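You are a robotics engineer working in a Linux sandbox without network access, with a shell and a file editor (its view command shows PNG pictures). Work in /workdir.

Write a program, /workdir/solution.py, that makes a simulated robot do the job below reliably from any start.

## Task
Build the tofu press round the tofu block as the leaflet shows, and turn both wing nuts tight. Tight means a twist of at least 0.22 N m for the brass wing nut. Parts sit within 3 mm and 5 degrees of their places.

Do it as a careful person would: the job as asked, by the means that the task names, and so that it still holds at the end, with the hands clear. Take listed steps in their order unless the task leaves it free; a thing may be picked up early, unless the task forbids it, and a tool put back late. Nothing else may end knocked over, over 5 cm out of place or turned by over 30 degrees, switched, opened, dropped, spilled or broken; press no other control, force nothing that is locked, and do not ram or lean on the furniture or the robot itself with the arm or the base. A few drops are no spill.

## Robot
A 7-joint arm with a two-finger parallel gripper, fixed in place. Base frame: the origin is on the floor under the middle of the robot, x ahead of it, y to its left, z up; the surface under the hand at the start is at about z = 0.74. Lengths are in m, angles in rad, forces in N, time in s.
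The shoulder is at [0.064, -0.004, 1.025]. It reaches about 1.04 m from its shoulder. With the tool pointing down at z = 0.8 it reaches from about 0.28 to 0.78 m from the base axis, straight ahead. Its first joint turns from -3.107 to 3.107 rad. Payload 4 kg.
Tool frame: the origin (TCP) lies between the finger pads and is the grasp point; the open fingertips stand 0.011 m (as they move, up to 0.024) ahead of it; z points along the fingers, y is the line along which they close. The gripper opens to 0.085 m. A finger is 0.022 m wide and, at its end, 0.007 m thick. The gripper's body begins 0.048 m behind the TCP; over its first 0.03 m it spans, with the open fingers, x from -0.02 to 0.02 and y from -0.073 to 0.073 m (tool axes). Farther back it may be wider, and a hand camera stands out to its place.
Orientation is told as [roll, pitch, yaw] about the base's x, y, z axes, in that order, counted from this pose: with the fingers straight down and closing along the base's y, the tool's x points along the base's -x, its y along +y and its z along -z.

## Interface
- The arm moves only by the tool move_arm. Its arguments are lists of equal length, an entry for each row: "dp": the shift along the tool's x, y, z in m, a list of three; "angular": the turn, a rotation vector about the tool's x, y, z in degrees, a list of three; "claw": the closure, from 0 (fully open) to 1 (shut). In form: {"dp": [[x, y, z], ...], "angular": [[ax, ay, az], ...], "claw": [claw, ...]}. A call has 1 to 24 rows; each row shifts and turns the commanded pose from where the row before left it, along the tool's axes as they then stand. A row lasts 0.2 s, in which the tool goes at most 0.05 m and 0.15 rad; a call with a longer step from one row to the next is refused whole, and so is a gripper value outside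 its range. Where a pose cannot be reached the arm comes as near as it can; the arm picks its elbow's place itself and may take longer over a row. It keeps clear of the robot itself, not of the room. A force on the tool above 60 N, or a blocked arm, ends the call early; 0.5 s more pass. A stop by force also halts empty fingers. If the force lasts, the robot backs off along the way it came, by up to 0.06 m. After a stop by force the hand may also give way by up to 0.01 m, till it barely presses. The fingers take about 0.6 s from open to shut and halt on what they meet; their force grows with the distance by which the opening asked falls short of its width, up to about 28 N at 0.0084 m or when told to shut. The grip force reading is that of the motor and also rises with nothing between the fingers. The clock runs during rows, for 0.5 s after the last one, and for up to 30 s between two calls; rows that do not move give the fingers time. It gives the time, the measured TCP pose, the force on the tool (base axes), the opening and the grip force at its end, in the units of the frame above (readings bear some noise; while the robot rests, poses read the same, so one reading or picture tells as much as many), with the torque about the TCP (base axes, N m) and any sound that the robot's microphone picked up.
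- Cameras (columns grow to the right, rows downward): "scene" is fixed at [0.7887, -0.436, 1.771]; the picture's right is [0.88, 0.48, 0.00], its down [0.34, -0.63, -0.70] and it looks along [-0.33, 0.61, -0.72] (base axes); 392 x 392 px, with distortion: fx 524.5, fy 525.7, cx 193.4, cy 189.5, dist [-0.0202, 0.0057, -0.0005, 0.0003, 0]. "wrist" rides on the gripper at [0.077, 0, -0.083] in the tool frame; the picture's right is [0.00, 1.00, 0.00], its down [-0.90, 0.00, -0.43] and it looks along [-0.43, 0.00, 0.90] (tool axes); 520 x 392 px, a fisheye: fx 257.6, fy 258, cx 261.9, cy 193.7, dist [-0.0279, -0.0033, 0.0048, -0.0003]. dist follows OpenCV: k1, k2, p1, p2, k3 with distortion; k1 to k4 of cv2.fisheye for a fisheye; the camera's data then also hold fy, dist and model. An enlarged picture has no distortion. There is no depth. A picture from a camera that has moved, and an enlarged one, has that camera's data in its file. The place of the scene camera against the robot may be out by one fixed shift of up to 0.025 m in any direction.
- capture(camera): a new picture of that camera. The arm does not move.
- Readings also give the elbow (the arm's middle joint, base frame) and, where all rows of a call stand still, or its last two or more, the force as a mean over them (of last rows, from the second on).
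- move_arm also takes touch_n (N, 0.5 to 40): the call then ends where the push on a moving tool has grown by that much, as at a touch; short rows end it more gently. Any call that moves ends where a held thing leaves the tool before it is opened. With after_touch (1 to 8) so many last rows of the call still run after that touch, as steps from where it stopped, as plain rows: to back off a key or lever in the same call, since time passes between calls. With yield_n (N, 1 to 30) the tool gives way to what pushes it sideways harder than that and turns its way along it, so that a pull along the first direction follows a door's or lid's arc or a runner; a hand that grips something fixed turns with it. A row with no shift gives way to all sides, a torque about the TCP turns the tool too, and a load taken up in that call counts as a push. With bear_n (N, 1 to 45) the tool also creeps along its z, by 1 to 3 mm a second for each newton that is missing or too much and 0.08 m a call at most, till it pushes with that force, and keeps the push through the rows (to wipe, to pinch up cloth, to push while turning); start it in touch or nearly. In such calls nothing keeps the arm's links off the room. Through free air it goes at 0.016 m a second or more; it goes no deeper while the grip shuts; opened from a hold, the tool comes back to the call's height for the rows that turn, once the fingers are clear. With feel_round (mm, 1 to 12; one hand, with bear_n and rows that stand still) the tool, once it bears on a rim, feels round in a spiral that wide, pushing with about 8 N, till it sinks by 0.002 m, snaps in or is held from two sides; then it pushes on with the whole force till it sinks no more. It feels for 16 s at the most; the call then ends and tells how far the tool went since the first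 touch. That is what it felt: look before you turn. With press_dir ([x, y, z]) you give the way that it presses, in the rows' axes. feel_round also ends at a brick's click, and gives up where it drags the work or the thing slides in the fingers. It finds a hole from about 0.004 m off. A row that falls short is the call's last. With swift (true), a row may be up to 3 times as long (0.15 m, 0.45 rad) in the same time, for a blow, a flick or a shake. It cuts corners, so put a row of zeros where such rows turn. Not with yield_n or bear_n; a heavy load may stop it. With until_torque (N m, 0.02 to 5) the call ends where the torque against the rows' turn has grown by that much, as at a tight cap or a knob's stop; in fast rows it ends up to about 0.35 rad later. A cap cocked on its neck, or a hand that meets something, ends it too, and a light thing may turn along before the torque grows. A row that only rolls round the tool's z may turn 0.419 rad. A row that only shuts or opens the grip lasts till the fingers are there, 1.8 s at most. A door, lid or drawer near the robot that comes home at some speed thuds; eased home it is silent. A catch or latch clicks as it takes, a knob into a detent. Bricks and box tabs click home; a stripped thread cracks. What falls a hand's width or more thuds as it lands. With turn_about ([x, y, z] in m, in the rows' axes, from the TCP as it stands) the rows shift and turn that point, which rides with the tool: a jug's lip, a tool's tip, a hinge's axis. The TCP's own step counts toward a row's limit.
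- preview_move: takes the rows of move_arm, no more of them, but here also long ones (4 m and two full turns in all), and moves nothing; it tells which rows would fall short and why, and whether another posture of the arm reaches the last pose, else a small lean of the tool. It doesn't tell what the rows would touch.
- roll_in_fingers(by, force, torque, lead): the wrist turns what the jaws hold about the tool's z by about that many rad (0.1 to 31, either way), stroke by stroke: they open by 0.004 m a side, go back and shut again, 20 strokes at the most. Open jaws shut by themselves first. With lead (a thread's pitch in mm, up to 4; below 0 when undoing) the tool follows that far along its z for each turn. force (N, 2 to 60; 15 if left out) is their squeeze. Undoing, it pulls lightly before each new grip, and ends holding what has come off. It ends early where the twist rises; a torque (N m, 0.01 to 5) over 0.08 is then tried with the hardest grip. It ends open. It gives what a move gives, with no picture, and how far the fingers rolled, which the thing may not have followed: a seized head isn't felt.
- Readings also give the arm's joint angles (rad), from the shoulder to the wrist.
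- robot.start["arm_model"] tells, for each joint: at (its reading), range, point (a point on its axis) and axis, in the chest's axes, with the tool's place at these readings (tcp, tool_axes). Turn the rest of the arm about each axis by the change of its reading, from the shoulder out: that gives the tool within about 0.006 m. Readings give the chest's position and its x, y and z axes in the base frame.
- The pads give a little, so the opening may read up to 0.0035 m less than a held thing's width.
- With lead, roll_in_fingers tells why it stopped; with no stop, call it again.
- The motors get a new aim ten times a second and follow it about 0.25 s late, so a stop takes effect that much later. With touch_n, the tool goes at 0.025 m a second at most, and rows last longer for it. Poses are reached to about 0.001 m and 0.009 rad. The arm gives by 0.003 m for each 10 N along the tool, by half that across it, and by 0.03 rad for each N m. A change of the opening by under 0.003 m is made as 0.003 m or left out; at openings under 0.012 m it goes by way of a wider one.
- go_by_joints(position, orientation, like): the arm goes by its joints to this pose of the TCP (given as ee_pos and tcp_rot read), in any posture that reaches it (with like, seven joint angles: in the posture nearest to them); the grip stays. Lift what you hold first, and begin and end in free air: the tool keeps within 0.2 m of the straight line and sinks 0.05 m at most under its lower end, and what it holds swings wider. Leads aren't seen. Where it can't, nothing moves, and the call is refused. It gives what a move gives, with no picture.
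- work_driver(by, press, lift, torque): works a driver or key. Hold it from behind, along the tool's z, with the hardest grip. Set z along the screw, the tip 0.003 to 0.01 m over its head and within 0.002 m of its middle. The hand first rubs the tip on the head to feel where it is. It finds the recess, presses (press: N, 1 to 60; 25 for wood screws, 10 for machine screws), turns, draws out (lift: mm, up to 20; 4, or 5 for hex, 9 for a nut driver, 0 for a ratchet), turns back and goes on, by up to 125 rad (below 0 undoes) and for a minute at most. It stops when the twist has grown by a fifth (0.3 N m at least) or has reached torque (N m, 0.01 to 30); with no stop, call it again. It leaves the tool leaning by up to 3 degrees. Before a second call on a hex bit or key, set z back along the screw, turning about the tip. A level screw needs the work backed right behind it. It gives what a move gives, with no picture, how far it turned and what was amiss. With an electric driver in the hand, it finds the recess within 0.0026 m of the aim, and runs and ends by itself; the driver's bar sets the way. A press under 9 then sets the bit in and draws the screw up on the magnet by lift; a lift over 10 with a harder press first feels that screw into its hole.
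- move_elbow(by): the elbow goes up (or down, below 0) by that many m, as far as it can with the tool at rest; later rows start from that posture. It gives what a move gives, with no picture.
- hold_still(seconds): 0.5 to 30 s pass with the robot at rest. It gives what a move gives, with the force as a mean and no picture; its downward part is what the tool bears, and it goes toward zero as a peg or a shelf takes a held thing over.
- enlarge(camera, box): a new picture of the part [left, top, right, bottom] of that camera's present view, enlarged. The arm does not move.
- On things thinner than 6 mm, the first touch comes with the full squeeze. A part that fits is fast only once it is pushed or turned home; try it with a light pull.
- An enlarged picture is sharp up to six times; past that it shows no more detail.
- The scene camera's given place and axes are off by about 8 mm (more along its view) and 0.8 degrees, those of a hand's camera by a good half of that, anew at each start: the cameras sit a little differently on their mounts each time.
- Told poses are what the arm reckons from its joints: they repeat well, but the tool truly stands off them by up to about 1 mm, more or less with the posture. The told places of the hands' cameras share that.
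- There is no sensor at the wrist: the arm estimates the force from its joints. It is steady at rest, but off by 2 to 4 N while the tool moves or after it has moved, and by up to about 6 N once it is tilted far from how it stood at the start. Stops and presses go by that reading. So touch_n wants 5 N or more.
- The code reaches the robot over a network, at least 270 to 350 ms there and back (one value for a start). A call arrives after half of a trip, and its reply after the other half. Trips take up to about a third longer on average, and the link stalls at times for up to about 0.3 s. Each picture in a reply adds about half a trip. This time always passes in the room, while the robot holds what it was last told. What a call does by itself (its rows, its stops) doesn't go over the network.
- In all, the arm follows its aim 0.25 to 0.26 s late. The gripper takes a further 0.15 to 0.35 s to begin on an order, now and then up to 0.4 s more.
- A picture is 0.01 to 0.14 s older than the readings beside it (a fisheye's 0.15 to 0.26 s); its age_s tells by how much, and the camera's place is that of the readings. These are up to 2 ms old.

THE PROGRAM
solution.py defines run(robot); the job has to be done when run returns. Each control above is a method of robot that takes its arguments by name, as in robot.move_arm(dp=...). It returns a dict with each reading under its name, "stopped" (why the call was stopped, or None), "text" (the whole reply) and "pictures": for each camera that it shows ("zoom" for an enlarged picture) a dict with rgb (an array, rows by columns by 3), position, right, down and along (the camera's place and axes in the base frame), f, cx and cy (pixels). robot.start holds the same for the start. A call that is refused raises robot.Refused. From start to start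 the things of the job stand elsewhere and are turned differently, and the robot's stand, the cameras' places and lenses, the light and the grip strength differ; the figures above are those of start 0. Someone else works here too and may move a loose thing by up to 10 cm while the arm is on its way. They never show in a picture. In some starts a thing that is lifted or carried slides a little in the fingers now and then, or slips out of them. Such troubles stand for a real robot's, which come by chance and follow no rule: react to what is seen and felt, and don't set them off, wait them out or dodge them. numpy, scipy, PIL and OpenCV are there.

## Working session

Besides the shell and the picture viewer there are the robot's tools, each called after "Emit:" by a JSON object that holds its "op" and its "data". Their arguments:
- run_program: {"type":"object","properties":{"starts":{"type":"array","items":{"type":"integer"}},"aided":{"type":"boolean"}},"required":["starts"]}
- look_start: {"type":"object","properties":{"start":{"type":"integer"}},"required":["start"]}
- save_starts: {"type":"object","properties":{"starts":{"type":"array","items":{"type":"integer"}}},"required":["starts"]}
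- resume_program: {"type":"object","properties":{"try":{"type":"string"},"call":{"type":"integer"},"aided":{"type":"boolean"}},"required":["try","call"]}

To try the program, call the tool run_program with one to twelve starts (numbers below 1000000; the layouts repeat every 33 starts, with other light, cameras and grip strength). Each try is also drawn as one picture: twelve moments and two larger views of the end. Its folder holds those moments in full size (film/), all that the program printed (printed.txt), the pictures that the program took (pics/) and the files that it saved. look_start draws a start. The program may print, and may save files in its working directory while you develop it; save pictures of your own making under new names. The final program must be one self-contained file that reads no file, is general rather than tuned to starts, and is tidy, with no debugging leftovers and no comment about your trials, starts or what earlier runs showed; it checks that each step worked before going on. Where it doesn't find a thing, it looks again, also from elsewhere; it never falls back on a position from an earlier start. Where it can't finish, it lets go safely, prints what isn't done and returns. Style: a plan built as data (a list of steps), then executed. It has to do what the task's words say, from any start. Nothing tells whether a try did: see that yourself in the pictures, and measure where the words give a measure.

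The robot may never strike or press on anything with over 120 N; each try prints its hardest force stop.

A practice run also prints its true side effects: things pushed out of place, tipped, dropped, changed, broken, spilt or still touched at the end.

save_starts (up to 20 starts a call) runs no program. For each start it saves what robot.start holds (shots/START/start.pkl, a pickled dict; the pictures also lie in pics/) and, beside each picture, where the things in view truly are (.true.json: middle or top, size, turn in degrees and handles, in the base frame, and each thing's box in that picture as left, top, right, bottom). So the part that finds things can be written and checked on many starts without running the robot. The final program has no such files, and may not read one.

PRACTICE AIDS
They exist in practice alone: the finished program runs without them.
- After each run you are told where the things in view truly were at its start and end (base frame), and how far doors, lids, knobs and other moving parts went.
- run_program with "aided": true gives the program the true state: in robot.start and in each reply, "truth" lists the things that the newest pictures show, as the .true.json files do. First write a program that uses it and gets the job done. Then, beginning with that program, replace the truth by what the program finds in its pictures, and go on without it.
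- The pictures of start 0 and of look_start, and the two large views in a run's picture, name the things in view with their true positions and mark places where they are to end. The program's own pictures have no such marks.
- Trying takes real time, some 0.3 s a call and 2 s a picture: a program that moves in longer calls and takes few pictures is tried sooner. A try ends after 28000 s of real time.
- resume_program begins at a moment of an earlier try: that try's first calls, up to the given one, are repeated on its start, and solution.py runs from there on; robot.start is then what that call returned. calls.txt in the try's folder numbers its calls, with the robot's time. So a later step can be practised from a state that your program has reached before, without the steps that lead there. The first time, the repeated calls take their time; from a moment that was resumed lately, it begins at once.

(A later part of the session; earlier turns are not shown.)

```bash
cd /workdir && cat src/e_bench.py src/f_plan.py
```

```text
# ---------------------------------------------------------------- looking and moving among the things

CLEAR_Z = TABLE_Z + 0.155


class Lost(Trouble):
    """A thing is not where it was thought to be."""

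    def __init__(self, thing, how="is not where it was"):
        super().__init__(f"the {thing.name} {how}")
        self.thing = thing


class Bench:
    """The robot at its table, and what it knows of the things there."""

    def __init__(self, robot):
        self.robot, self.arm = robot, Arm(robot)
        self.kin = self.arm.kin
        self.camera = Camera(robot.start["pictures"]["wrist"], self.arm.tool)
        self.things = [Thing(kind) for kind in SCENE for _ in range(kind.count)]
        self.bed, self.load, self.width = self.things[0], None, 0.0

    def where(self, thing):
        return self.arm.tool @ thing.pose if thing.held else thing.pose

    def outline(self, thing):
        return apply(self.where(thing), thing.shape.points)

    def wide_view(self):
        return View(self.robot.capture(camera="wrist")["pictures"]["wrist"], self.camera, self.arm.opening)

    def close_views(self, points, margin=8, most=3):
        """Enlarged pictures that together hold these points."""
        lens = self.camera.lens
        size = np.array(lens["rgb"].shape[1::-1])
        pixels = np.clip(to_pixels(lens, apply(inv(self.camera.at(self.arm.tool)), points)), 0, size)
        low, high = pixels.min(0) - margin, pixels.max(0) + margin
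        count = int(np.clip(np.ceil((high - low).max() / max((high - low).min(), 150) - 0.15), 1, most))
        half = np.clip(max((high - low).min(), (high - low).max() / count) / 2, 44, 130)
        slack = np.maximum((high - low) / 2 - half, 0) * (count > 1)
        views = []
        for t in np.linspace(-1, 1, count):
            middle = np.clip((low + high) / 2 + t * slack, half, size - half)
            reply = self.robot.enlarge(camera="wrist", box=[int(v) for v in np.r_[middle - half, middle + half]])
            views.append(View(reply["pictures"]["zoom"], self.camera, self.arm.opening))
        return views

    def viewpoints(self, spot, distances):
        """Poses from which the camera sees a spot from sides that differ as much as can be."""
        tools = np.array([turn(z=yaw) @ turn(x=aside) @ turn(y=ahead) @ DOWN for yaw, aside, ahead in itertools.product(
            np.arange(12) * 30 * DEG, np.array([0, 18, -18]) * DEG, np.array([14, -4]) * DEG)])
        eyes = tools @ self.camera.mount
        sights = unit(eyes[:, :3, :3] @ [0, -0.1, 1])
        traits, relief, chosen = np.c_[sights, 0.3 * eyes[:, :3, 0]], Relief(self.things, 0.02), {}
        for distance in distances:
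            tools[:, :3, 3] = spot - distance * sights - eyes[:, :3, 3]
            poses = np.array([self.aloft(tool, 0.66) for tool in tools])
            usable = (abs(self.kin.joints(poses)[:, 6]) < 2.7) & relief.clears(spread(poses, hand(WIDEST).corners))
            novelty = cdist(traits, traits[list(chosen)]).min(1) if chosen else -sights[:, 2]
            best = np.argmax(np.where(usable, novelty - 10 * norm((poses - tools)[:, :2, 3]), -np.inf))
            chosen[best] = poses[best]
        return sorted(chosen.values(), key=lambda tool: self.kin.joints(tool)[6])

    def lowest(self, tool):
        points = [hand(self.arm.opening).corners]
        if self.load:
            points.append(apply(self.load.pose, self.load.shape.corners))
        return apply(tool, np.vstack(points))[:, 2].min()

    def aloft(self, tool, radius=np.inf):
        return self.kin.within_reach(lifted(tool, max(0, CLEAR_Z - self.lowest(tool))), radius)

    def fingers_empty(self):
        return self.arm.dropped or self.arm.opening < self.width - 8 * MM

    def check_load(self):
        if self.load and self.fingers_empty():
            raise Trouble(f"the {self.load.name} slipped out of the fingers")

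    def move(self, *poses, **options):
        finished = self.arm.follow(poses, **options)
        self.check_load()
        if not finished:
            raise Trouble("the arm was stopped: " + self.arm.stopped)

    def lower(self, *poses, push=9):
        """Goes gently through the poses; tells how far above the last something stopped the hand."""
        finished = self.arm.follow(poses, step=4 * MM, touch_n=push)
        self.check_load()
        if not finished: note("  lower stopped", self.arm.stopped, self.arm.force, tw(inv(poses[-1]) @ self.arm.tool))
        return 0.0 if finished else self.arm.tool[2, 3] - poses[-1][2, 3]

    def rise(self, height, way=UP):
        first = shift(*way * min(height, 0.03)) @ self.arm.aim
        self.move(self.kin.within_reach(first), self.kin.within_reach(lifted(first, max(height - 0.03, 0))), step=0.012)

    def travel(self, goal):
        """Rises above everything, swings round by the joints and comes down to the goal."""
        start, end = self.aloft(self.arm.tool), self.aloft(goal)
        first, last = self.kin.joints(start), self.kin.joints(end)
        if not self.kin.reaches(end):
            raise Trouble("a pose is out of reach")
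        way = [start]
        if self.kin.reaches(start):
            count = int(np.ceil(max(abs(last - first).max() / 0.12, norm(end[:3, 3] - start[:3, 3]) / 0.03)))
            way += [self.aloft(self.kin.tool(first + (last - first) * t), 0.58 + 0.2 * abs(2 * t - 1) ** 3)
                    for t in np.arange(1, count) / count] + [end]
        self.move(*way, step=0.04)
        if abs(self.arm.angles - last).max() > 0.3:
            if not self.arm.take_posture(end):
                self.move(end)
            self.check_load()
        self.move(self.kin.within_reach(goal))


SURE = 1.2


class Lookout(Bench):
    """Finds the things, and finds them again when they have moved."""

    def __init__(self, robot):
        super().__init__(robot)
        scene = robot.start["pictures"]["scene"]
        eye, along = np.array(scene["position"]), np.array(scene["along"])
        x, y = (eye + along * (TABLE_Z - eye[2]) / along[2] - self.kin.shoulder)[:2]
        self.ahead = shift(*self.kin.shoulder[:2]) @ turn(z=np.arctan2(y, x))
        self.random, self.surveys = np.random.default_rng(0), 0
        self.tint = self.spots = self.rim = None

    def missing(self):
        return [t for t in self.things if t.pose is None]

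    def views_round(self, spot, distances, radius):
        """Wide views and close views of a spot, from several sides."""
        wide, close = [], []
        self.arm.grip(WIDEST)
        for tool in self.viewpoints(spot, distances):
            self.travel(tool)
            wide.append(self.wide_view())
            close += self.close_views(spot + np.c_[circle(0, 0, radius, 8), np.zeros(8)], 0, 1)
        return wide, close

    def views_of_table(self):
        """Wide views from an arc over the table; every other time the camera faces the other way."""
        side, views = (-1) ** self.surveys, []
        self.surveys += 1
        self.arm.grip(WIDEST)
        tools = [self.ahead @ turn(z=swing) @ shift(0.47, 0, TABLE_Z + 0.42) @ turn(z=side * np.pi / 2)
                 @ turn(y=20 * DEG) @ DOWN for swing in np.linspace(-60, 60, 6) * DEG]
        for tool in min(tools, tools[::-1], key=lambda way: norm((way[0] - self.arm.tool)[:3, 3])):
            self.travel(tool)
            views.append(self.wide_view())
        return views

    def find(self, things, views, spots, tumbled=False, hints=()):
        if not things:
            return
        overheads = [Overhead(view, self.tint) for view in views]
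        for thing in things:
            near = spots[norm(spots[:, :2]) < (1.1 if thing.kind is LEAFLET_STAND else 0.9)]
            merit = locate(thing, overheads, self.things, near, self.random, tumbled,
                           [hints[thing]] if thing in hints else [])
            note("  found", thing.name, merit, tw(thing.pose))
            if merit < SURE:
                thing.pose = None

    def survey(self):
        """Makes out the table, measures the camera's error on the bed, and finds all things."""
        views = self.views_of_table()
        view, middle = views[len(views) // 2], square(apply(self.ahead, [0.48, 0, 0]), 0.2, 40).reshape(-1, 3)
        samples = tints(view.sample(view.rgb, view.pixels(middle[view.sees(middle)])))
        self.tint = table_tint(samples, np.median(samples, axis=0))
        spots = square((0, 0), 1.1, 551).reshape(-1, 3)
        self.spots = spots[inside(table_rim([Overhead(view, self.tint) for view in views]), spots) > 0]
        for thing in self.things:
            thing.pose = None
        locate(self.bed, [Overhead(view, self.tint) for view in views], self.things, self.spots, self.random)
        self.find([t for t in self.things if t.kind is LEAFLET_STAND], views, self.spots)
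        wide, close = self.views_round(self.bed.pose[:3, 3] + 0.03 * UP, (0.27, 0.42, 0.3, 0.34, 0.3), 0.125)
        calibrate(close + views, self.bed, [self.bed])
        self.find(self.missing(), views + wide, self.spots)
        parts = [t for t in self.things if t.pose is not None and (t.kind.grips or t is self.bed)]
        fit(close + views + wide, {t: in_plane(t.pose[2, :3], 3, 0.2, 3, 0.1) for t in parts}, self.things, CAMERA_PLAY)
        self.rim = ConvexHull(np.vstack([apply(t.pose, t.shape.corners)[:, :2] for t in parts])).equations
        note("  survey", snap(views, self.things, self.things), tw(self.camera.error))

    def carry_along(self, before):
        """Moves what is built on the bed by as much as the bed's pose has changed."""
        if abs(wrap(heading(self.bed.pose) - heading(before))) > np.pi / 2:
            self.bed.pose = self.bed.pose @ HALF_TURN
        for thing in self.things:
            if thing.seat:
                thing.pose = self.bed.pose @ inv(before) @ thing.pose

    def sits_in(self, part, seat):
        """Whether a part is in a seat, as nearly as the job needs."""
        return any((abs(misfit(part.shape, self.where(part), self.bed.pose @ place)) < seat.slack).all()
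                   for place in seat.places)

    def hidden(self, thing, views):
        """Whether the views show too little of a thing to judge it by."""
        shown, whole = (sum(e.lengths[e.outline].sum() for e in visible_edges(views, thing, things, MM))
                        for things in (self.things, [thing]))
        return shown < 0.3 * max(whole, len(views) * norm(thing.shape.size))

    def confirm(self, thing, views):
        """Whether a loose thing still is about where it was."""
        before = thing.pose
        share = fit(views, {thing: in_plane(before[2, :3], 2, 0.3, 2, 0.1)}, self.things, reaches=WIDE_REACH)[thing][0]
        note("  confirm", thing.name, share, tw(inv(before) @ thing.pose))
        if thing is self.bed:
            self.carry_along(before)
        return share > (FOUND if thing.kind.grips else 0.4)

    def confirm_seated(self, part, views):
        """Whether a fitted part is seen in its seat, and not better somewhere beside or above it."""
        x, y, z, roll, pitch, yaw = np.diag(sigmas(6, 6, 7, 8, 5, 20 if part.kind is WING_NUT else 6))
        before, results = part.pose, []
        for directions in ([], [z, pitch], [z, roll, y], [x, y, yaw]):
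            part.pose = before
            if directions:
                sweep(views, part, self.things, directions)
            share = fit(views, {part: sigmas(1.5, 1.5, 1.5, 2, 2, 2)}, self.things)[part][0]
            results.append((share - 0.05 * bool(directions), part.pose))
        share, part.pose = max(results, key=lambda result: result[0])
        note("  seated", part.name, np.array([r[0] for r in results]), tw(inv(self.bed.pose) @ part.pose))
        good = share > FOUND and self.sits_in(part, part.seat)
        if good and part.kind is not WING_NUT:
            part.pose = before
        return good

    def review(self, spot, distances=(0.33, 0.3, 0.33, 0.3)):
        """Looks at a place from several sides and brings the poses of the things there up to date."""
        wide, close = self.views_round(np.r_[spot[:2], TABLE_Z + 0.04], distances, 0.1)
        views, near = wide + close, self.spots[norm(self.spots[:, :2] - spot[:2]) < 0.26]
        self.find(self.missing(), views, near, True)
        doubted = {}
        for thing in self.things:
            if thing.pose is None or norm(thing.middle[:2] - spot[:2]) > 0.22 or self.hidden(thing, views):
                continue
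            if self.confirm_seated(thing, views) if thing.seat else self.confirm(thing, views):
                continue
            if thing is self.bed:
                before = thing.pose
                self.find([thing], views, near, hints={thing: before})
                thing.pose = before if thing.pose is None else thing.pose
                self.carry_along(before)
            else:
                doubted[thing] = thing.pose
        for thing in doubted:
            thing.pose = None
        if doubted:
            self.find(self.missing(), views, near, True, doubted)
        for thing, before in doubted.items():
            if thing.pose is None and not thing.kind.grips:
                thing.pose = before
            if thing.seat and (thing.pose is None or not self.sits_in(thing, thing.seat)):
                thing.seat = None
        note("  review", snap(wide[:1] + close, self.things, self.things))

    def find_missing(self):
        """Looks over the whole table for what is missing, and then closely at whatever seems to be it."""
        missing = self.missing()
        if missing:
            views = self.views_of_table()
            overheads = [Overhead(view, self.tint) for view in views]
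            for thing in missing:
                if thing.pose is None:
                    locate(thing, overheads, self.things, self.spots[norm(self.spots[:, :2]) < 0.9], self.random, True)
                    spot, thing.pose = thing.middle, None
                    self.review(spot)


# ---------------------------------------------------------------- choosing grips

ROOM, LITTLE_ROOM = 9 * MM, 4 * MM
HOVER = 0.06
MOST_TIP = 3 * DEG


def gap(opening, tool, things):
    """The least distance between the hand and the things, which are given as (shape, pose)."""
    body, least = hand(opening), np.inf
    for shape, T in things:
        least = min(least, shape.distance(apply(inv(T) @ tool, body.points)).min(),
                    body.distance(apply(inv(tool) @ T, shape.points)).min())
    return least


@dataclass
class Move:
    """How to take a part (a grip, the tool's pose on it, the fingers' room), and where to: a target or a rest."""
    part: Thing
    grip: Grip
    approach: np.ndarray
    room: float
    to: np.ndarray
    final: bool
    cost: float


def way_out(tool):
    """The direction nearest to straight up in which the fingers slide along what they hold."""
    return unit(UP - tool[2, 1] * tool[:3, 1])


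class Planner:
    """Finds grips that take a part to its place, by way of the table where no single grip does."""

    def __init__(self, bench, part):
        self.kin, self.rim, self.barred, self.width = bench.kin, bench.rim, bench.barred, bench.width
        self.part, self.kind = part, part.kind
        others = [t for t in bench.things if t is not part]
        self.relief, self.bare_relief = Relief(others), Relief(others, 1.5 * MM)

    def effort(self, tools):
        """How awkward poses are for the arm; infinite where they, or the way up, are out of reach."""
        q = self.kin.joints(tools)
        effort = (q[..., 6] / 2.6) ** 4 + (q[..., 4] / 1.5) ** 2 + (q[..., 5] / 1.9) ** 6 + (0.3 / q[..., 3]) ** 2
        above = lifted(tools, HOVER + 0.02)
        swerve = norm((self.kin.within_reach(above) - above)[..., :2, 3])
        free = np.isfinite(effort) & (swerve < 0.025) & self.kin.reaches(self.kin.within_reach(lifted(tools, 0.16)))
        return np.where(free, effort + swerve / 0.02, np.inf)

    def efforts(self, T, tools, corners):
        """The effort of each of the tool's poses on the part at T, if it keeps the hand over the table."""
        up = T[2] @ tools
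        possible = (up[:, 2] < -np.cos(62 * DEG)) & (abs(up[:, 1]) < np.sin(42 * DEG))
        lowest = np.einsum("nij,nj->ni", corners[possible], up[possible, :3]).min(1, initial=0.1)
        possible[possible] = lowest + up[possible, 3] > TABLE_Z + 1.2 * MM
        efforts = np.full(len(tools), np.inf)
        efforts[possible] = self.effort(T @ tools[possible]) + (4 * up[:, 1] ** 2 + 8 * (1 + up[:, 2]) ** 3)[possible]
        return efforts

    def room(self, tool, width):
        """How far the fingers can stand off a thing of that width on each side; zero if they do not fit."""
        for room, relief in ((ROOM, self.relief), (LITTLE_ROOM, self.bare_relief)):
            points = apply(tool, hand(width + 2 * room).points)
            if (relief.clears(points) and relief.clears(points + 0.03 * way_out(tool))
                    and self.bare_relief.clears(apply(tool, hand(width).points))):
                return room
        return 0.0

    def placements(self):
        rests = [*self.kind.rests] + [rest @ HALF_TURN for rest in self.kind.rests if abs(rest[2, 2]) < 0.5]
        for spot, room in self.relief.free_spots(self.kin.shoulder[:2], self.rim):
            for rest, yaw in itertools.product(rests, np.arange(12) * 30 * DEG):
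                T = self.kind.resting(rest, *spot, yaw)
                points = apply(T, self.kind.shape.points[::3])
                if all(self.relief.clears(points + [*side, 0]) for side in circle(0, 0, 0.012, 4)):
                    yield T, 0.1 / room + norm(spot - self.part.pose[:2, 3])

    def parking(self, tool):
        """A pose of the tool, turned about the upright, that sets the held part down in a free place."""
        options = []
        for (spot, room), yaw in itertools.product(self.relief.free_spots(self.kin.shoulder[:2], self.rim),
                                                   np.arange(12) * 30 * DEG):
            turned = turn(z=yaw) @ tool
            points = apply(turned @ self.part.pose, self.part.shape.points)
            lowest = min(points[:, 2].min(), apply(turned, hand(self.width).corners)[:, 2].min())
            offset = np.r_[spot - points[:, :2].mean(0), TABLE_Z + MM - lowest]
            if self.relief.clears(points + offset) and self.room(shift(*offset) @ turned, self.width) == ROOM:
                options.append((self.effort(shift(*offset) @ turned) + 0.2 / room, shift(*offset) @ turned))
        effort, best = min(options, key=lambda option: option[0], default=(np.inf, None))
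        if effort == np.inf:
            raise Trouble(f"there is no room to put the {self.part.name} down")
        return best

    def stroke(self, random):
        """Start and end of a level stroke of the shut fingertips that pushes or draws the part into the open."""
        part, options = self.part, []
        points, top = apply(part.pose, part.shape.points), Relief([part], 0)
        for angle in np.arange(16) * np.pi / 8:
            way = np.array([np.cos(angle), np.sin(angle), 0])
            ahead = points + np.array([0.01, 0.025, 0.045])[:, None, None] * way
            blocked = np.clip(self.bare_relief.under(ahead) - ahead[..., 2], 0, 0.02).mean() / (0.5 * MM)
            blocked += 2 * (inside(self.rim, part.middle + 0.04 * way) < min(0, inside(self.rim, part.middle)))
            line = part.middle - np.arange(0, 0.12, MM)[:, None] * way
            edge = line[max(np.flatnonzero(top.under(line) > TABLE_Z), default=0)]
            heights = np.arange(points[:, 2].min() + 3 * MM, top.under(edge + 2 * MM * way) - 3 * MM, 4 * MM)
            starts = [(np.r_[(edge - 0.016 * way)[:2], z], 0.05, 30 * (z - heights[0])) for z in heights]
            starts.append((np.r_[part.middle[:2], top.under(part.middle) - 3 * MM], 0.035, 1.5))
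            for (tips, length, cost), roll in itertools.product(starts, np.arange(4) * np.pi / 2):
                start = shift(*tips) @ turn(z=angle + roll) @ DOWN @ shift(z=-fingertip(0))
                tools = np.array([shift(*way * length * t) @ start for t in np.linspace(0, 1, 5)])
                if tips[2] > TABLE_Z + 2 * MM and self.bare_relief.clears(spread(tools, hand(0).points)).all():
                    options.append((blocked + cost + self.effort(tools).max() / 3 + random.random(), start, tools[-1]))
        cost, *stroke = min(options, key=lambda option: option[0], default=(np.inf,))
        if cost == np.inf:
            raise Lost(part, "can be neither gripped nor pushed")
        return stroke

    def first_move(self, targets, entry, direct=True):
        """The move that the part needs next; unless `direct`, it goes to the table first."""
        move = direct and self.search(targets, entry, [], self.kind.fitting, True)
        placements = [] if move else list(self.placements())
        for skew in np.array([0, 5, -5, 10, -10, 16, -16]) * DEG:
            move = move or self.search(targets, entry, placements, self.kind.handling, direct and not skew, skew)
        return move

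    def search(self, targets, entry, placements, grips, direct, skew=0.0):
        """The first move of the cheapest chain of moves; room for the hand is checked as needed."""
        approaches = np.array([grip.askew(skew) for grip in grips.all])
        stands = [(self.part.pose, approaches)] + [(T, grips.tools) for T, _ in placements]
        tolls = np.array([np.inf] + [5 + toll for _, toll in placements])
        efforts = np.full((len(stands), len(approaches)), np.inf)
        efforts[0] = self.efforts(*stands[0], grips.corners)
        efforts[0, [(self.part, grip) in self.barred for grip in grips.all]] = np.inf

        def check(k):
            for n in np.flatnonzero(np.isfinite(efforts[k])):
                room = self.room(stands[k][0] @ stands[k][1][n], grips.all[n].width)
                efforts[k, n] += {ROOM: 0, LITTLE_ROOM: np.inf if k else 4, 0: np.inf}[room]

        check(0)
        if efforts[0].min() == np.inf:
            return None
        for k in range(1, len(stands)):
            efforts[k] = self.efforts(*stands[k], grips.corners)
        endings = np.full((len(targets), len(approaches)), np.inf)
        for ending, target in zip(endings, targets):
            T, tools = lifted(target, entry), self.kind.fitting.tools
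            ending[:len(tools)] = np.minimum(self.effort(T @ tools),
                                             self.effort(self.kin.tipped(T, T[:3, 3], MOST_TIP) @ tools) + 12)
        checked = {0}
        while True:
            values, stops = [grips.costs + endings.min(0)], []
            for _ in range(5 if placements else 0):
                onward = efforts + (tolls + (efforts + values[-1]).min(1))[:, None]
                stops.append(onward.argmin(0))
                values.append(grips.costs + onward.min(0))
            totals = np.array(values) + efforts[0]
            if not direct:
                totals[0] = np.inf
            if totals.min() == np.inf:
                return None
            depth, first = np.unravel_index(totals.argmin(), totals.shape)
            chain, n = [0], first
            for level in reversed(range(depth)):
                chain.append(stops[level][n])
                n = np.argmin(efforts[chain[-1]] + values[level])
            if checked.issuperset(chain):
                grip, approach = grips.all[first], approaches[first]
                goal = stands[chain[1]][0] if depth else targets[endings[:, first].argmin()]
                return Move(self.part, grip, approach, self.room(self.part.pose @ approach, grip.width),
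                            goal, not depth, totals.min() + abs(skew) / DEG)
            for k in set(chain) - checked:
                check(k)
                checked.add(k)
```

```bash
cd /workdir && cat src/g_hands.py src/h_nuts.py src/i_job.py
```

```text
# ---------------------------------------------------------------- taking, putting down and fitting

END_DIP, END_PLAY = 3.2 * MM, 2.5 * MM


class Handler(Lookout):
    """Takes parts and sets them down, looking before and after."""

    def __init__(self, robot):
        super().__init__(robot)
        self.barred = set()

    def measure(self, thing, otherwise=None):
        """Looks closely at a thing on the table or in the hand; tells how far it had moved."""
        before = thing.pose
        views = self.close_views(self.outline(thing), 14)
        share = track(views, thing, self.things, otherwise)
        moved = norm(apply(thing.pose, thing.shape.corners) - apply(before, thing.shape.corners)).max()
        note("  measure", snap(views, self.things, [thing]), thing.name, share, tw(inv(before) @ thing.pose))
        if share < FOUND:
            thing.pose = before
            raise Lost(thing)
        return moved

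    def take(self, move):
        """Picks a part up; False if it was found so far from its place that the grip must be chosen anew."""
        part, grip, arm = move.part, move.grip, self.arm
        way = way_out(part.pose @ move.approach)
        arm.grip(grip.width + 2 * move.room)
        self.travel(shift(*way * HOVER) @ part.pose @ move.approach)
        if self.measure(part) > 5 * MM:
            return False
        tool, part.seat = part.pose @ move.approach, None
        self.move(self.kin.within_reach(shift(*way * 0.04) @ tool))
        if self.lower(tool) > 2 * MM:
            self.barred.add((part, grip))
            raise Lost(part, "cannot be reached that way")
        arm.grip(grip.width - part.kind.squeeze)
        note("  grip", part.name, arm.opening * 1000, arm.stopped, arm.force)
        if abs(arm.opening - grip.width + min(part.kind.squeeze - MM, 0)) > 6 * MM:
            arm.grip(grip.width + 2 * move.room)
            self.barred.add((part, grip))
            raise Lost(part, "is not between the fingers")
        slid = twist(inv(arm.tool) @ tool) * [1, 0, 1, 0, 1, 0]
        part.pose, unmoved = (pose(slid[:3], slid[3:]) @ inv(T) for T in (grip.tool, move.approach))
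        part.held, self.load, self.width, self.barred = True, part, grip.width, set()
        if part.kind is TOFU_BLOCK and grip.width > 45 * MM:
            part.shape = tofu_block(arm.opening / MM)
        self.rise(HOVER + 0.02, way)
        self.measure(part, None if np.allclose(part.pose, unmoved) else unmoved)
        return True

    def let_go(self, room=ROOM):
        part = self.load
        part.pose, part.shape, part.held, self.load = self.where(part), part.kind.shape, False, None
        self.arm.grip(max(self.width, self.arm.opening) + 2 * room)

    def put_down(self, place):
        part = self.load
        self.travel(lifted(place, HOVER) @ inv(part.pose))
        for height in (0.02, 0.008):
            self.measure(part)
            self.move(self.kin.within_reach(lifted(place, height) @ inv(part.pose)), step=0.015)
        if self.lower(lifted(place, 0.3 * MM) @ inv(part.pose)) > 5 * MM:
            raise Trouble(f"there is no room to put the {part.name} down")
        self.let_go()
        part.pose = place
        self.rise(HOVER)
        self.measure(part)

    def shove(self, part):
        """Moves a part that cannot be gripped a little way with the fingertips."""
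        start, end = Planner(self, part).stroke(self.random)
        note(" shove", part.name, tw(part.pose), tw(start), tw(end))
        self.arm.grip(0)
        self.travel(lifted(start, HOVER))
        if self.measure(part) < 5 * MM:
            self.move(lifted(start, 0.03))
            short = self.lower(start, push=6)
            self.arm.follow([lifted(end, max(short - MM, 0))], step=4 * MM, touch_n=12)
            part.seat, self.barred = None, set()
            raise Lost(part, "had to be pushed free")

    def free_hand(self):
        """Sets down whatever may still be held; tells where the part has to be looked for."""
        part = self.load
        if not self.fingers_empty():
            self.rise(HOVER)
            tool = Planner(self, part).parking(self.arm.tool)
            self.travel(lifted(tool, 0.04))
            self.lower(tool, push=6)
        self.let_go()
        spot, part.pose = part.middle, None
        return spot

    def recover(self, trouble):
        """Frees the hand, backs off and looks anew where things may have changed."""
        lost = trouble.thing if isinstance(trouble, Lost) else None
        spots = [lost.middle if lost and lost.pose is not None and not lost.held else self.arm.tool[:3, 3]]
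        if self.load:
            spots.insert(0, self.free_hand())
        if self.lowest(self.arm.tool) < CLEAR_Z:
            self.rise(HOVER)
        if self.rim is not None:
            self.review(spots[0])
            if norm(spots[-1][:2] - spots[0][:2]) > 0.1:
                self.review(spots[-1])
            self.find_missing()


class Builder(Handler):
    """Fits parts into the seats on the bed."""

    def __init__(self, robot, seats):
        super().__init__(robot)
        self.seats, self.order, self.inspected = seats, [seat.kind for seat in seats], False

    def occupant(self, seat):
        return next((t for t in self.things if t.seat is seat), None)

    def loose(self, kind):
        """The parts of a kind that are not fitted; one that lies on the bed or has tumbled comes alone."""
        parts = [t for t in self.things if t.kind is kind and t.pose is not None and not t.seat]
        tumbled = [t for t in parts if t.pose[2, :3] @ kind.rests[0][2, :3] < 0.9 and t.kind is not WING_NUT]
        return [t for t in parts if self.on_bed(t)] or tumbled or parts

    def on_bed(self, part):
        points = apply(inv(self.bed.pose) @ part.pose, part.shape.points)
        return (abs(points[:, :2]) < BED.high[:2] - 5 * MM).all(1).any()

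    def advance(self, parts, seat, direct=True):
        """Makes the next move of one of the parts; tells its place on the bed if it is now held ready for that."""
        targets = [self.bed.pose @ place for place in seat.places]
        moves = [Planner(self, part).first_move(targets, seat.entry + 5 * MM, direct) for part in parts]
        if not any(moves):
            return self.shove(self.random.choice(parts))
        move = min(filter(None, moves), key=lambda move: move.cost)
        note(" move", move.part.name, move.final, move.cost, move.room * 1000, tw(move.part.pose), tw(move.to), tw(move.grip.tool))
        if self.take(move):
            return inv(self.bed.pose) @ move.to if move.final else self.put_down(move.to)

    def fetch(self, seat):
        """Clears the way to a seat and gets a part into the hand for it; tells which way round it goes in."""
        for _ in range(20):
            stage, parts = self.order.index(seat.kind), self.loose(seat.kind)
            on_top = [t for t in self.things if t.kind.grips and t.pose is not None and self.on_bed(t)
                      and (not t.seat or self.order.index(t.kind) > stage)]
            if not parts or any(t.tight for t in on_top):
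                raise Trouble(f"there is no {seat.kind.name} to be had")
            if on_top and on_top != parts[:1]:
                part = max(on_top, key=lambda t: self.outline(t)[:, 2].max() + (not t.seat and t not in parts))
                self.advance([part], self.seats[self.order.index(part.kind)], direct=False)
            elif (place := self.advance(parts, seat)) is not None:
                return place
        raise Trouble(f"the {seat.kind.name} could not be got into a fitting grip")

    def look_at_bed(self):
        """Measures the bed with what is built on it, and the part in the hand."""
        bed, before = self.bed, self.bed.pose
        bed.pose = on_table(*before[:2, 3], heading(before))
        views = self.close_views(np.vstack([self.outline(t) for t in (bed, self.load)]), 0)
        free = {bed: sigmas(2, 2, 0.4, 0.03, 0.03, 1), self.load: in_plane(self.load.pose[1, :3], 3, 0.3, 5, 0.3)}
        p0 = self.load.pose
        found = fit(views, free, self.things, reaches=WIDE_REACH)
        note("  bed", snap(views, self.things, free), tw(inv(before) @ bed.pose), np.array(found[bed]), tw(inv(p0) @ self.load.pose), np.array(found[self.load]))
        if found[bed][0] < 0.4:
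            bed.pose = before
            raise Lost(bed)
        self.carry_along(before)
        if found[self.load][0] < 0.8:
            self.measure(self.load)

    def tool_for(self, place, height):
        """The tool's pose with the load over a place on the bed, tipped a little if the arm needs that."""
        over = self.bed.pose @ lifted(place, height)
        tools = [self.kin.tipped(over @ inv(self.load.pose), over[:3, 3], angle)
                 for angle in np.linspace(0, 1.3 * MOST_TIP, 20)]
        return tools[np.argmax(self.kin.reaches(np.array(tools)))]

    def line_up(self, place, height):
        """Holds the load that high over its place, looking and correcting till it is true."""
        for _ in range(4):
            aimed = self.tool_for(place, height)
            self.move(self.kin.within_reach(aimed), step=0.01)
            expected = aimed @ self.load.pose, self.bed.pose
            self.look_at_bed()
            off = misfit(self.load.shape, inv(self.bed.pose) @ aimed @ self.load.pose, inv(expected[1]) @ expected[0])
            if norm(off[:3]) + norm(off[3:]) * norm(self.load.shape.size) / 2 < 1.6 * MM:
                break
        self.move(self.tool_for(place, height), step=0.003)

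    def release_height(self, seat, place):
        """How far over its place the load must be let go for the fingers to keep off what is built."""
        built = [(t.shape, t.pose) for t in self.things if t.seat or t is self.bed]
        least = seat.entry - 0.5 * MM if seat.snug else 0.7 * MM
        for height in np.arange(least, np.clip(seat.entry / 3, least + 2.5 * MM, 0.02), 0.5 * MM):
            if gap(self.width + 6 * MM, self.tool_for(place, height), built) > 1.2 * MM:
                return height
        raise Trouble(f"the {self.load.name} sits badly in the fingers")

    def insert(self, seat, place):
        """Lowers the load into its place; where it catches, lifts it, looks and tries again.

        In a snug seat the front end dips in short of the recess's end, and then slides up to that.
        """
        part, top = self.load, seat.entry + 5 * MM + END_DIP * seat.snug
        front = np.sign(part.pose[0, 0]) * seat.snug
        dipped = place @ shift(-front * END_PLAY) @ turn(y=front * END_DIP / part.shape.high[0])
        self.travel(self.tool_for(dipped, seat.entry + 0.04))
        self.measure(part)
        self.look_at_bed()
        for aside in np.array([(0, 0), (0, 0), (0, 1), (0, -1), (1, 0), (-1, 0)]) * MM:
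            aim = dipped @ shift(*aside)
            self.line_up(aim, top)
            height = self.release_height(seat, aim)
            note("  at entry", misfit(part.shape, self.where(part), self.bed.pose @ aim) * [1e3, 1e3, 1e3, 57.3, 57.3, 57.3], height * 1000)
            heights = np.linspace(top, height, int((top - height) / (3.9 * MM)) + 2)[1:]
            short = self.lower(*[self.tool_for(aim, h) for h in heights])
            self.look_at_bed()
            off = misfit(part.shape, self.where(part), self.bed.pose @ aim)
            note("  down", short * 1000, off * [1e3, 1e3, 1e3, 57.3, 57.3, 57.3], self.arm.force)
            if (off[2] - front * off[4] * part.shape.high[0] < height + np.clip(seat.entry / 3, 2.2 * MM, 4 * MM)
                    and norm(off[3:]) < 4 * DEG):
                if seat.snug:
                    slide = (self.bed.pose @ place)[:3, 0] * front * (END_PLAY + 1.5 * MM)
                    self.arm.follow([shift(*slide) @ self.arm.aim], step=MM, touch_n=7)
                return
            self.rise(top - short)
        raise Trouble(f"the {part.name} does not go into its place")

    def install(self, seat):
        """Brings a part into the seat, unless one has fallen into it, and checks that it sits there."""
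        part = next((t for t in self.loose(seat.kind) if self.sits_in(t, seat)), None)
        if not part:
            place, part = self.fetch(seat), self.load
            self.insert(seat, place)
            self.let_go(3 * MM)
            part.pose = self.bed.pose @ place
            self.rise(0.05)
        part.seat, part.tight, self.inspected = seat, False, False
        self.review(self.bed.middle, (0.27, 0.27, 0.27))
        if not part.seat:
            print(f"The {part.name} does not sit right yet.")


# ---------------------------------------------------------------- turning the wing nuts

PITCH = 1.25 * MM
BAR_TOP = (SHOULDER + 14) * MM
ROUND_HUB, ROUND_WINGS = 21 * MM, 60 * MM
WING_LAG = 30 * DEG
TWIST_FELT, TWIST_WANTED = 0.4, 0.6


class NutTurner:
    """Turns a wing nut by half turns. The fingers lie loosely round its hub and push its wings."""

    def __init__(self, bench, nut):
        self.bench, self.arm, self.nut = bench, bench.arm, nut
        planner = Planner(bench, nut)
        out = nut.pose[:2, 3] - bench.kin.shoulder[:2]
        sweep = np.array([turn(z=a) for a in np.arange(0, 181, 15) * DEG])
        options = []
        for lean, start in itertools.product(np.array([0, 6, 10, 14, 18]) * DEG, np.arange(24) * 15 * DEG):
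            self.stance = (turn(z=np.arctan2(out[1], out[0])) @ turn(y=-lean) @ DOWN @ turn(z=start)
                           @ shift(z=5 * MM - fingertip(ROUND_HUB)))
            tools = self.tool() @ sweep
            effort = planner.effort(tools).max() + lean / (10 * DEG)
            if effort < np.inf and all(planner.relief.clears(apply(T, hand(ROUND_WINGS).points)) for T in tools):
                options.append((effort, self.stance))
        if not options:
            raise Trouble("there is no room to turn the wing nut")
        self.stance = min(options, key=lambda option: option[0])[1]

    def tool(self, roll=0.0):
        return shift(*self.nut.pose[:3, 3] + [0, 0, 13 * MM]) @ self.stance @ turn(z=roll)

    def roll(self, angle, step, **options):
        count = max(1, round(abs(angle) / step))
        return self.arm.send([np.r_[np.zeros(5), angle / count]] * count, **options)

    def height(self):
        """Looks at the nut; tells how far it is above the bar."""
        nut, things = self.nut, self.bench.things
        views = self.bench.close_views(self.bench.outline(nut), 20, 1)
        before = nut.pose
        sweep(views, nut, things, [sigmas(0, 0, 4, 0, 0, 0), sigmas(0, 0, 0, 0, 0, 20)])
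        share = fit(views, {nut: sigmas(0.3, 0.3, 2, 0.1, 0.1, 10)}, things)[nut][0]
        note("  nut", snap(views, things, [nut]), share, tw(inv(before) @ nut.pose), (inv(self.bench.bed.pose) @ nut.pose)[2, 3] * 1000)
        if share < FOUND:
            raise Lost(nut)
        height = (inv(self.bench.bed.pose) @ nut.pose)[2, 3] - BAR_TOP
        nut.pose = shift(*before[:2, 3], nut.pose[2, 3]) @ turn(z=heading(nut.pose))
        return height

    def feels_tight(self):
        """Turns on in small steps while the twist is there but not yet as wanted."""
        felt = []
        for _ in range(12):
            self.roll(4 * DEG, 4 * DEG)
            felt.append(self.arm.torque[2])
            if len(felt) > 1 and min(felt[-2:]) > TWIST_WANTED or len(felt) > 4 and max(felt) < TWIST_FELT / 2:
                break
        note("  felt", np.array(felt), self.arm.opening * 1000)
        return min(felt[-2:]) > TWIST_WANTED

    def stroke(self, start):
        """One stroke from that roll of the hand to the end of its half turn; True if the nut is tight."""
        self.bench.move(self.tool(start), angle=20 * DEG)
        self.arm.grip(ROUND_HUB)
        before = heading(self.arm.tool)
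        tight = not self.roll(np.pi - start, 8 * DEG, until_torque=TWIST_FELT) and self.feels_tight()
        turned = (before - heading(self.arm.tool) + 0.5) % (2 * np.pi) - 0.5
        self.arm.grip(ROUND_WINGS)
        drop = min(PITCH * turned / (2 * np.pi), self.nut.pose[2, 3] - self.bench.bed.pose[2, 3] - BAR_TOP)
        self.nut.pose = shift(*self.nut.pose[:3, 3] - [0, 0, drop]) @ turn(z=heading(self.arm.tool) + WING_LAG)
        return tight

    def alignment(self):
        """The roll in the hand's half turn at which the fingers can shut on either side of the wings."""
        return (heading(self.tool()) - heading(self.nut.pose) + WING_LAG / 2 + WING_LAG) % np.pi - WING_LAG

    def tighten(self):
        self.arm.grip(ROUND_WINGS)
        self.bench.travel(lifted(self.tool(self.alignment()), 0.03))
        self.height()
        if self.bench.lower(self.tool(self.alignment())) > 2 * MM:
            raise Trouble("the hand met something at the wing nut")
        for _ in range(20):
            start = self.alignment()
            self.roll(start - twist(inv(self.tool()) @ self.arm.aim @ turn(z=-np.pi / 2))[5] - np.pi / 2, 22 * DEG)
            tight = self.stroke(start)
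            note("  stroke", start / DEG, tight, self.arm.angles[[2, 6]])
            if tight:
                break
        height = self.height()
        self.bench.rise(0.04)
        if not tight or height > 1.5 * MM:
            raise Trouble("the wing nut does not go down tight on the bar")
        self.nut.tight = True


# ---------------------------------------------------------------- the plan

class Survey:
    title = "finding all parts"

    def done(self, builder):
        return builder.rim is not None and not any(t.kind.grips for t in builder.missing())

    def do(self, builder):
        if builder.rim is None:
            builder.survey()
        builder.find_missing()
        for thing in builder.missing():
            if thing.kind.grips:
                raise Trouble(f"the {thing.name} cannot be found")


@dataclass(frozen=True)
class Fit:
    seat: Seat

    @property
    def title(self):
        return f"fitting the {self.seat.name}"

    def done(self, builder):
        return builder.occupant(self.seat) is not None

    def do(self, builder):
        builder.install(self.seat)


@dataclass(frozen=True)
class Tighten:
    seat: Seat

    @property
    def title(self):
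        return f"tightening the {self.seat.name}"

    def done(self, builder):
        return getattr(builder.occupant(self.seat), "tight", False)

    def do(self, builder):
        NutTurner(builder, builder.occupant(self.seat)).tighten()


class Inspect:
    title = "checking the finished press"

    def done(self, builder):
        return builder.inspected

    def do(self, builder):
        builder.review(builder.bed.middle)
        builder.inspected = True


def seat(name, kind, x, y, z, entry, turned=SAME, snug=False):
    return Seat(name, kind, shift(x * MM, y * MM, z * MM) @ turned, entry * MM, snug)


FIRST_NUT = seat("first wing nut", WING_NUT, STUD_X, 0, 123.5, 7)
SECOND_NUT = seat("second wing nut", WING_NUT, -STUD_X, 0, 123.5, 7)
PLAN = [
    Survey(),
    Fit(seat("drain board", DRAIN_BOARD, 0, 0, RECESS_FLOOR, 4, snug=True)),
    Fit(seat("tofu", TOFU_BLOCK, 0, 0, 32, 3)),
    Fit(seat("first long board", LONG_BOARD, 0, 36, GROOVE_FLOOR, 8, snug=True)),
    Fit(seat("second long board", LONG_BOARD, 0, -36, GROOVE_FLOOR, 8, snug=True)),
    Fit(seat("first short board", SHORT_BOARD, 54, 0, BED_TOP, 61, QUARTER_TURN)),
    Fit(seat("second short board", SHORT_BOARD, -54, 0, BED_TOP, 61, QUARTER_TURN)),
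    Fit(seat("lid", PRESS_LID, 0, 0, 73, 9)),
    Fit(seat("cross bar", CROSS_BAR, 0, 0, SHOULDER, 27)),
    Fit(FIRST_NUT),
    Tighten(FIRST_NUT),
    Fit(SECOND_NUT),
    Tighten(SECOND_NUT),
    Inspect(),
]
ATTEMPTS = 16


def execute(plan, builder):
    """Does the first step that is not done, again and again, recovering from troubles on the way."""
    attempts, trouble = collections.Counter(), None
    while pending := [step for step in plan if not step.done(builder)]:
        attempts[pending[0]] += 1
        if attempts[pending[0]] > ATTEMPTS:
            return
        try:
            if trouble:
                builder.recover(trouble)
                trouble = None
            else:
                note("STEP", pending[0].title, len(builder.robot.log))
                pending[0].do(builder)
        except (Trouble, builder.robot.Refused) as error:
            note("TROUBLE", str(error), len(builder.robot.log))
            print(f"While {pending[0].title}: {error}.")
            trouble = error


def withdraw(builder):
    """Leaves the hand empty and clear of everything."""
    for _ in range(3):
        try:
            if builder.load:
                builder.free_hand()
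            builder.move(builder.aloft(lifted(builder.arm.tool, 0.05)), step=0.015)
            return
        except (Trouble, builder.robot.Refused) as error:
            print(f"While withdrawing: {error}.")


def run(robot):
    builder = Builder(robot, [step.seat for step in PLAN if isinstance(step, Fit)])
    try:
        execute(PLAN, builder)
    finally:
        withdraw(builder)
    undone = [step.title for step in PLAN if not step.done(builder)]
    print("Not done: " + "; ".join(undone) + "." if undone else "The press is built and both wing nuts are tight.")
```

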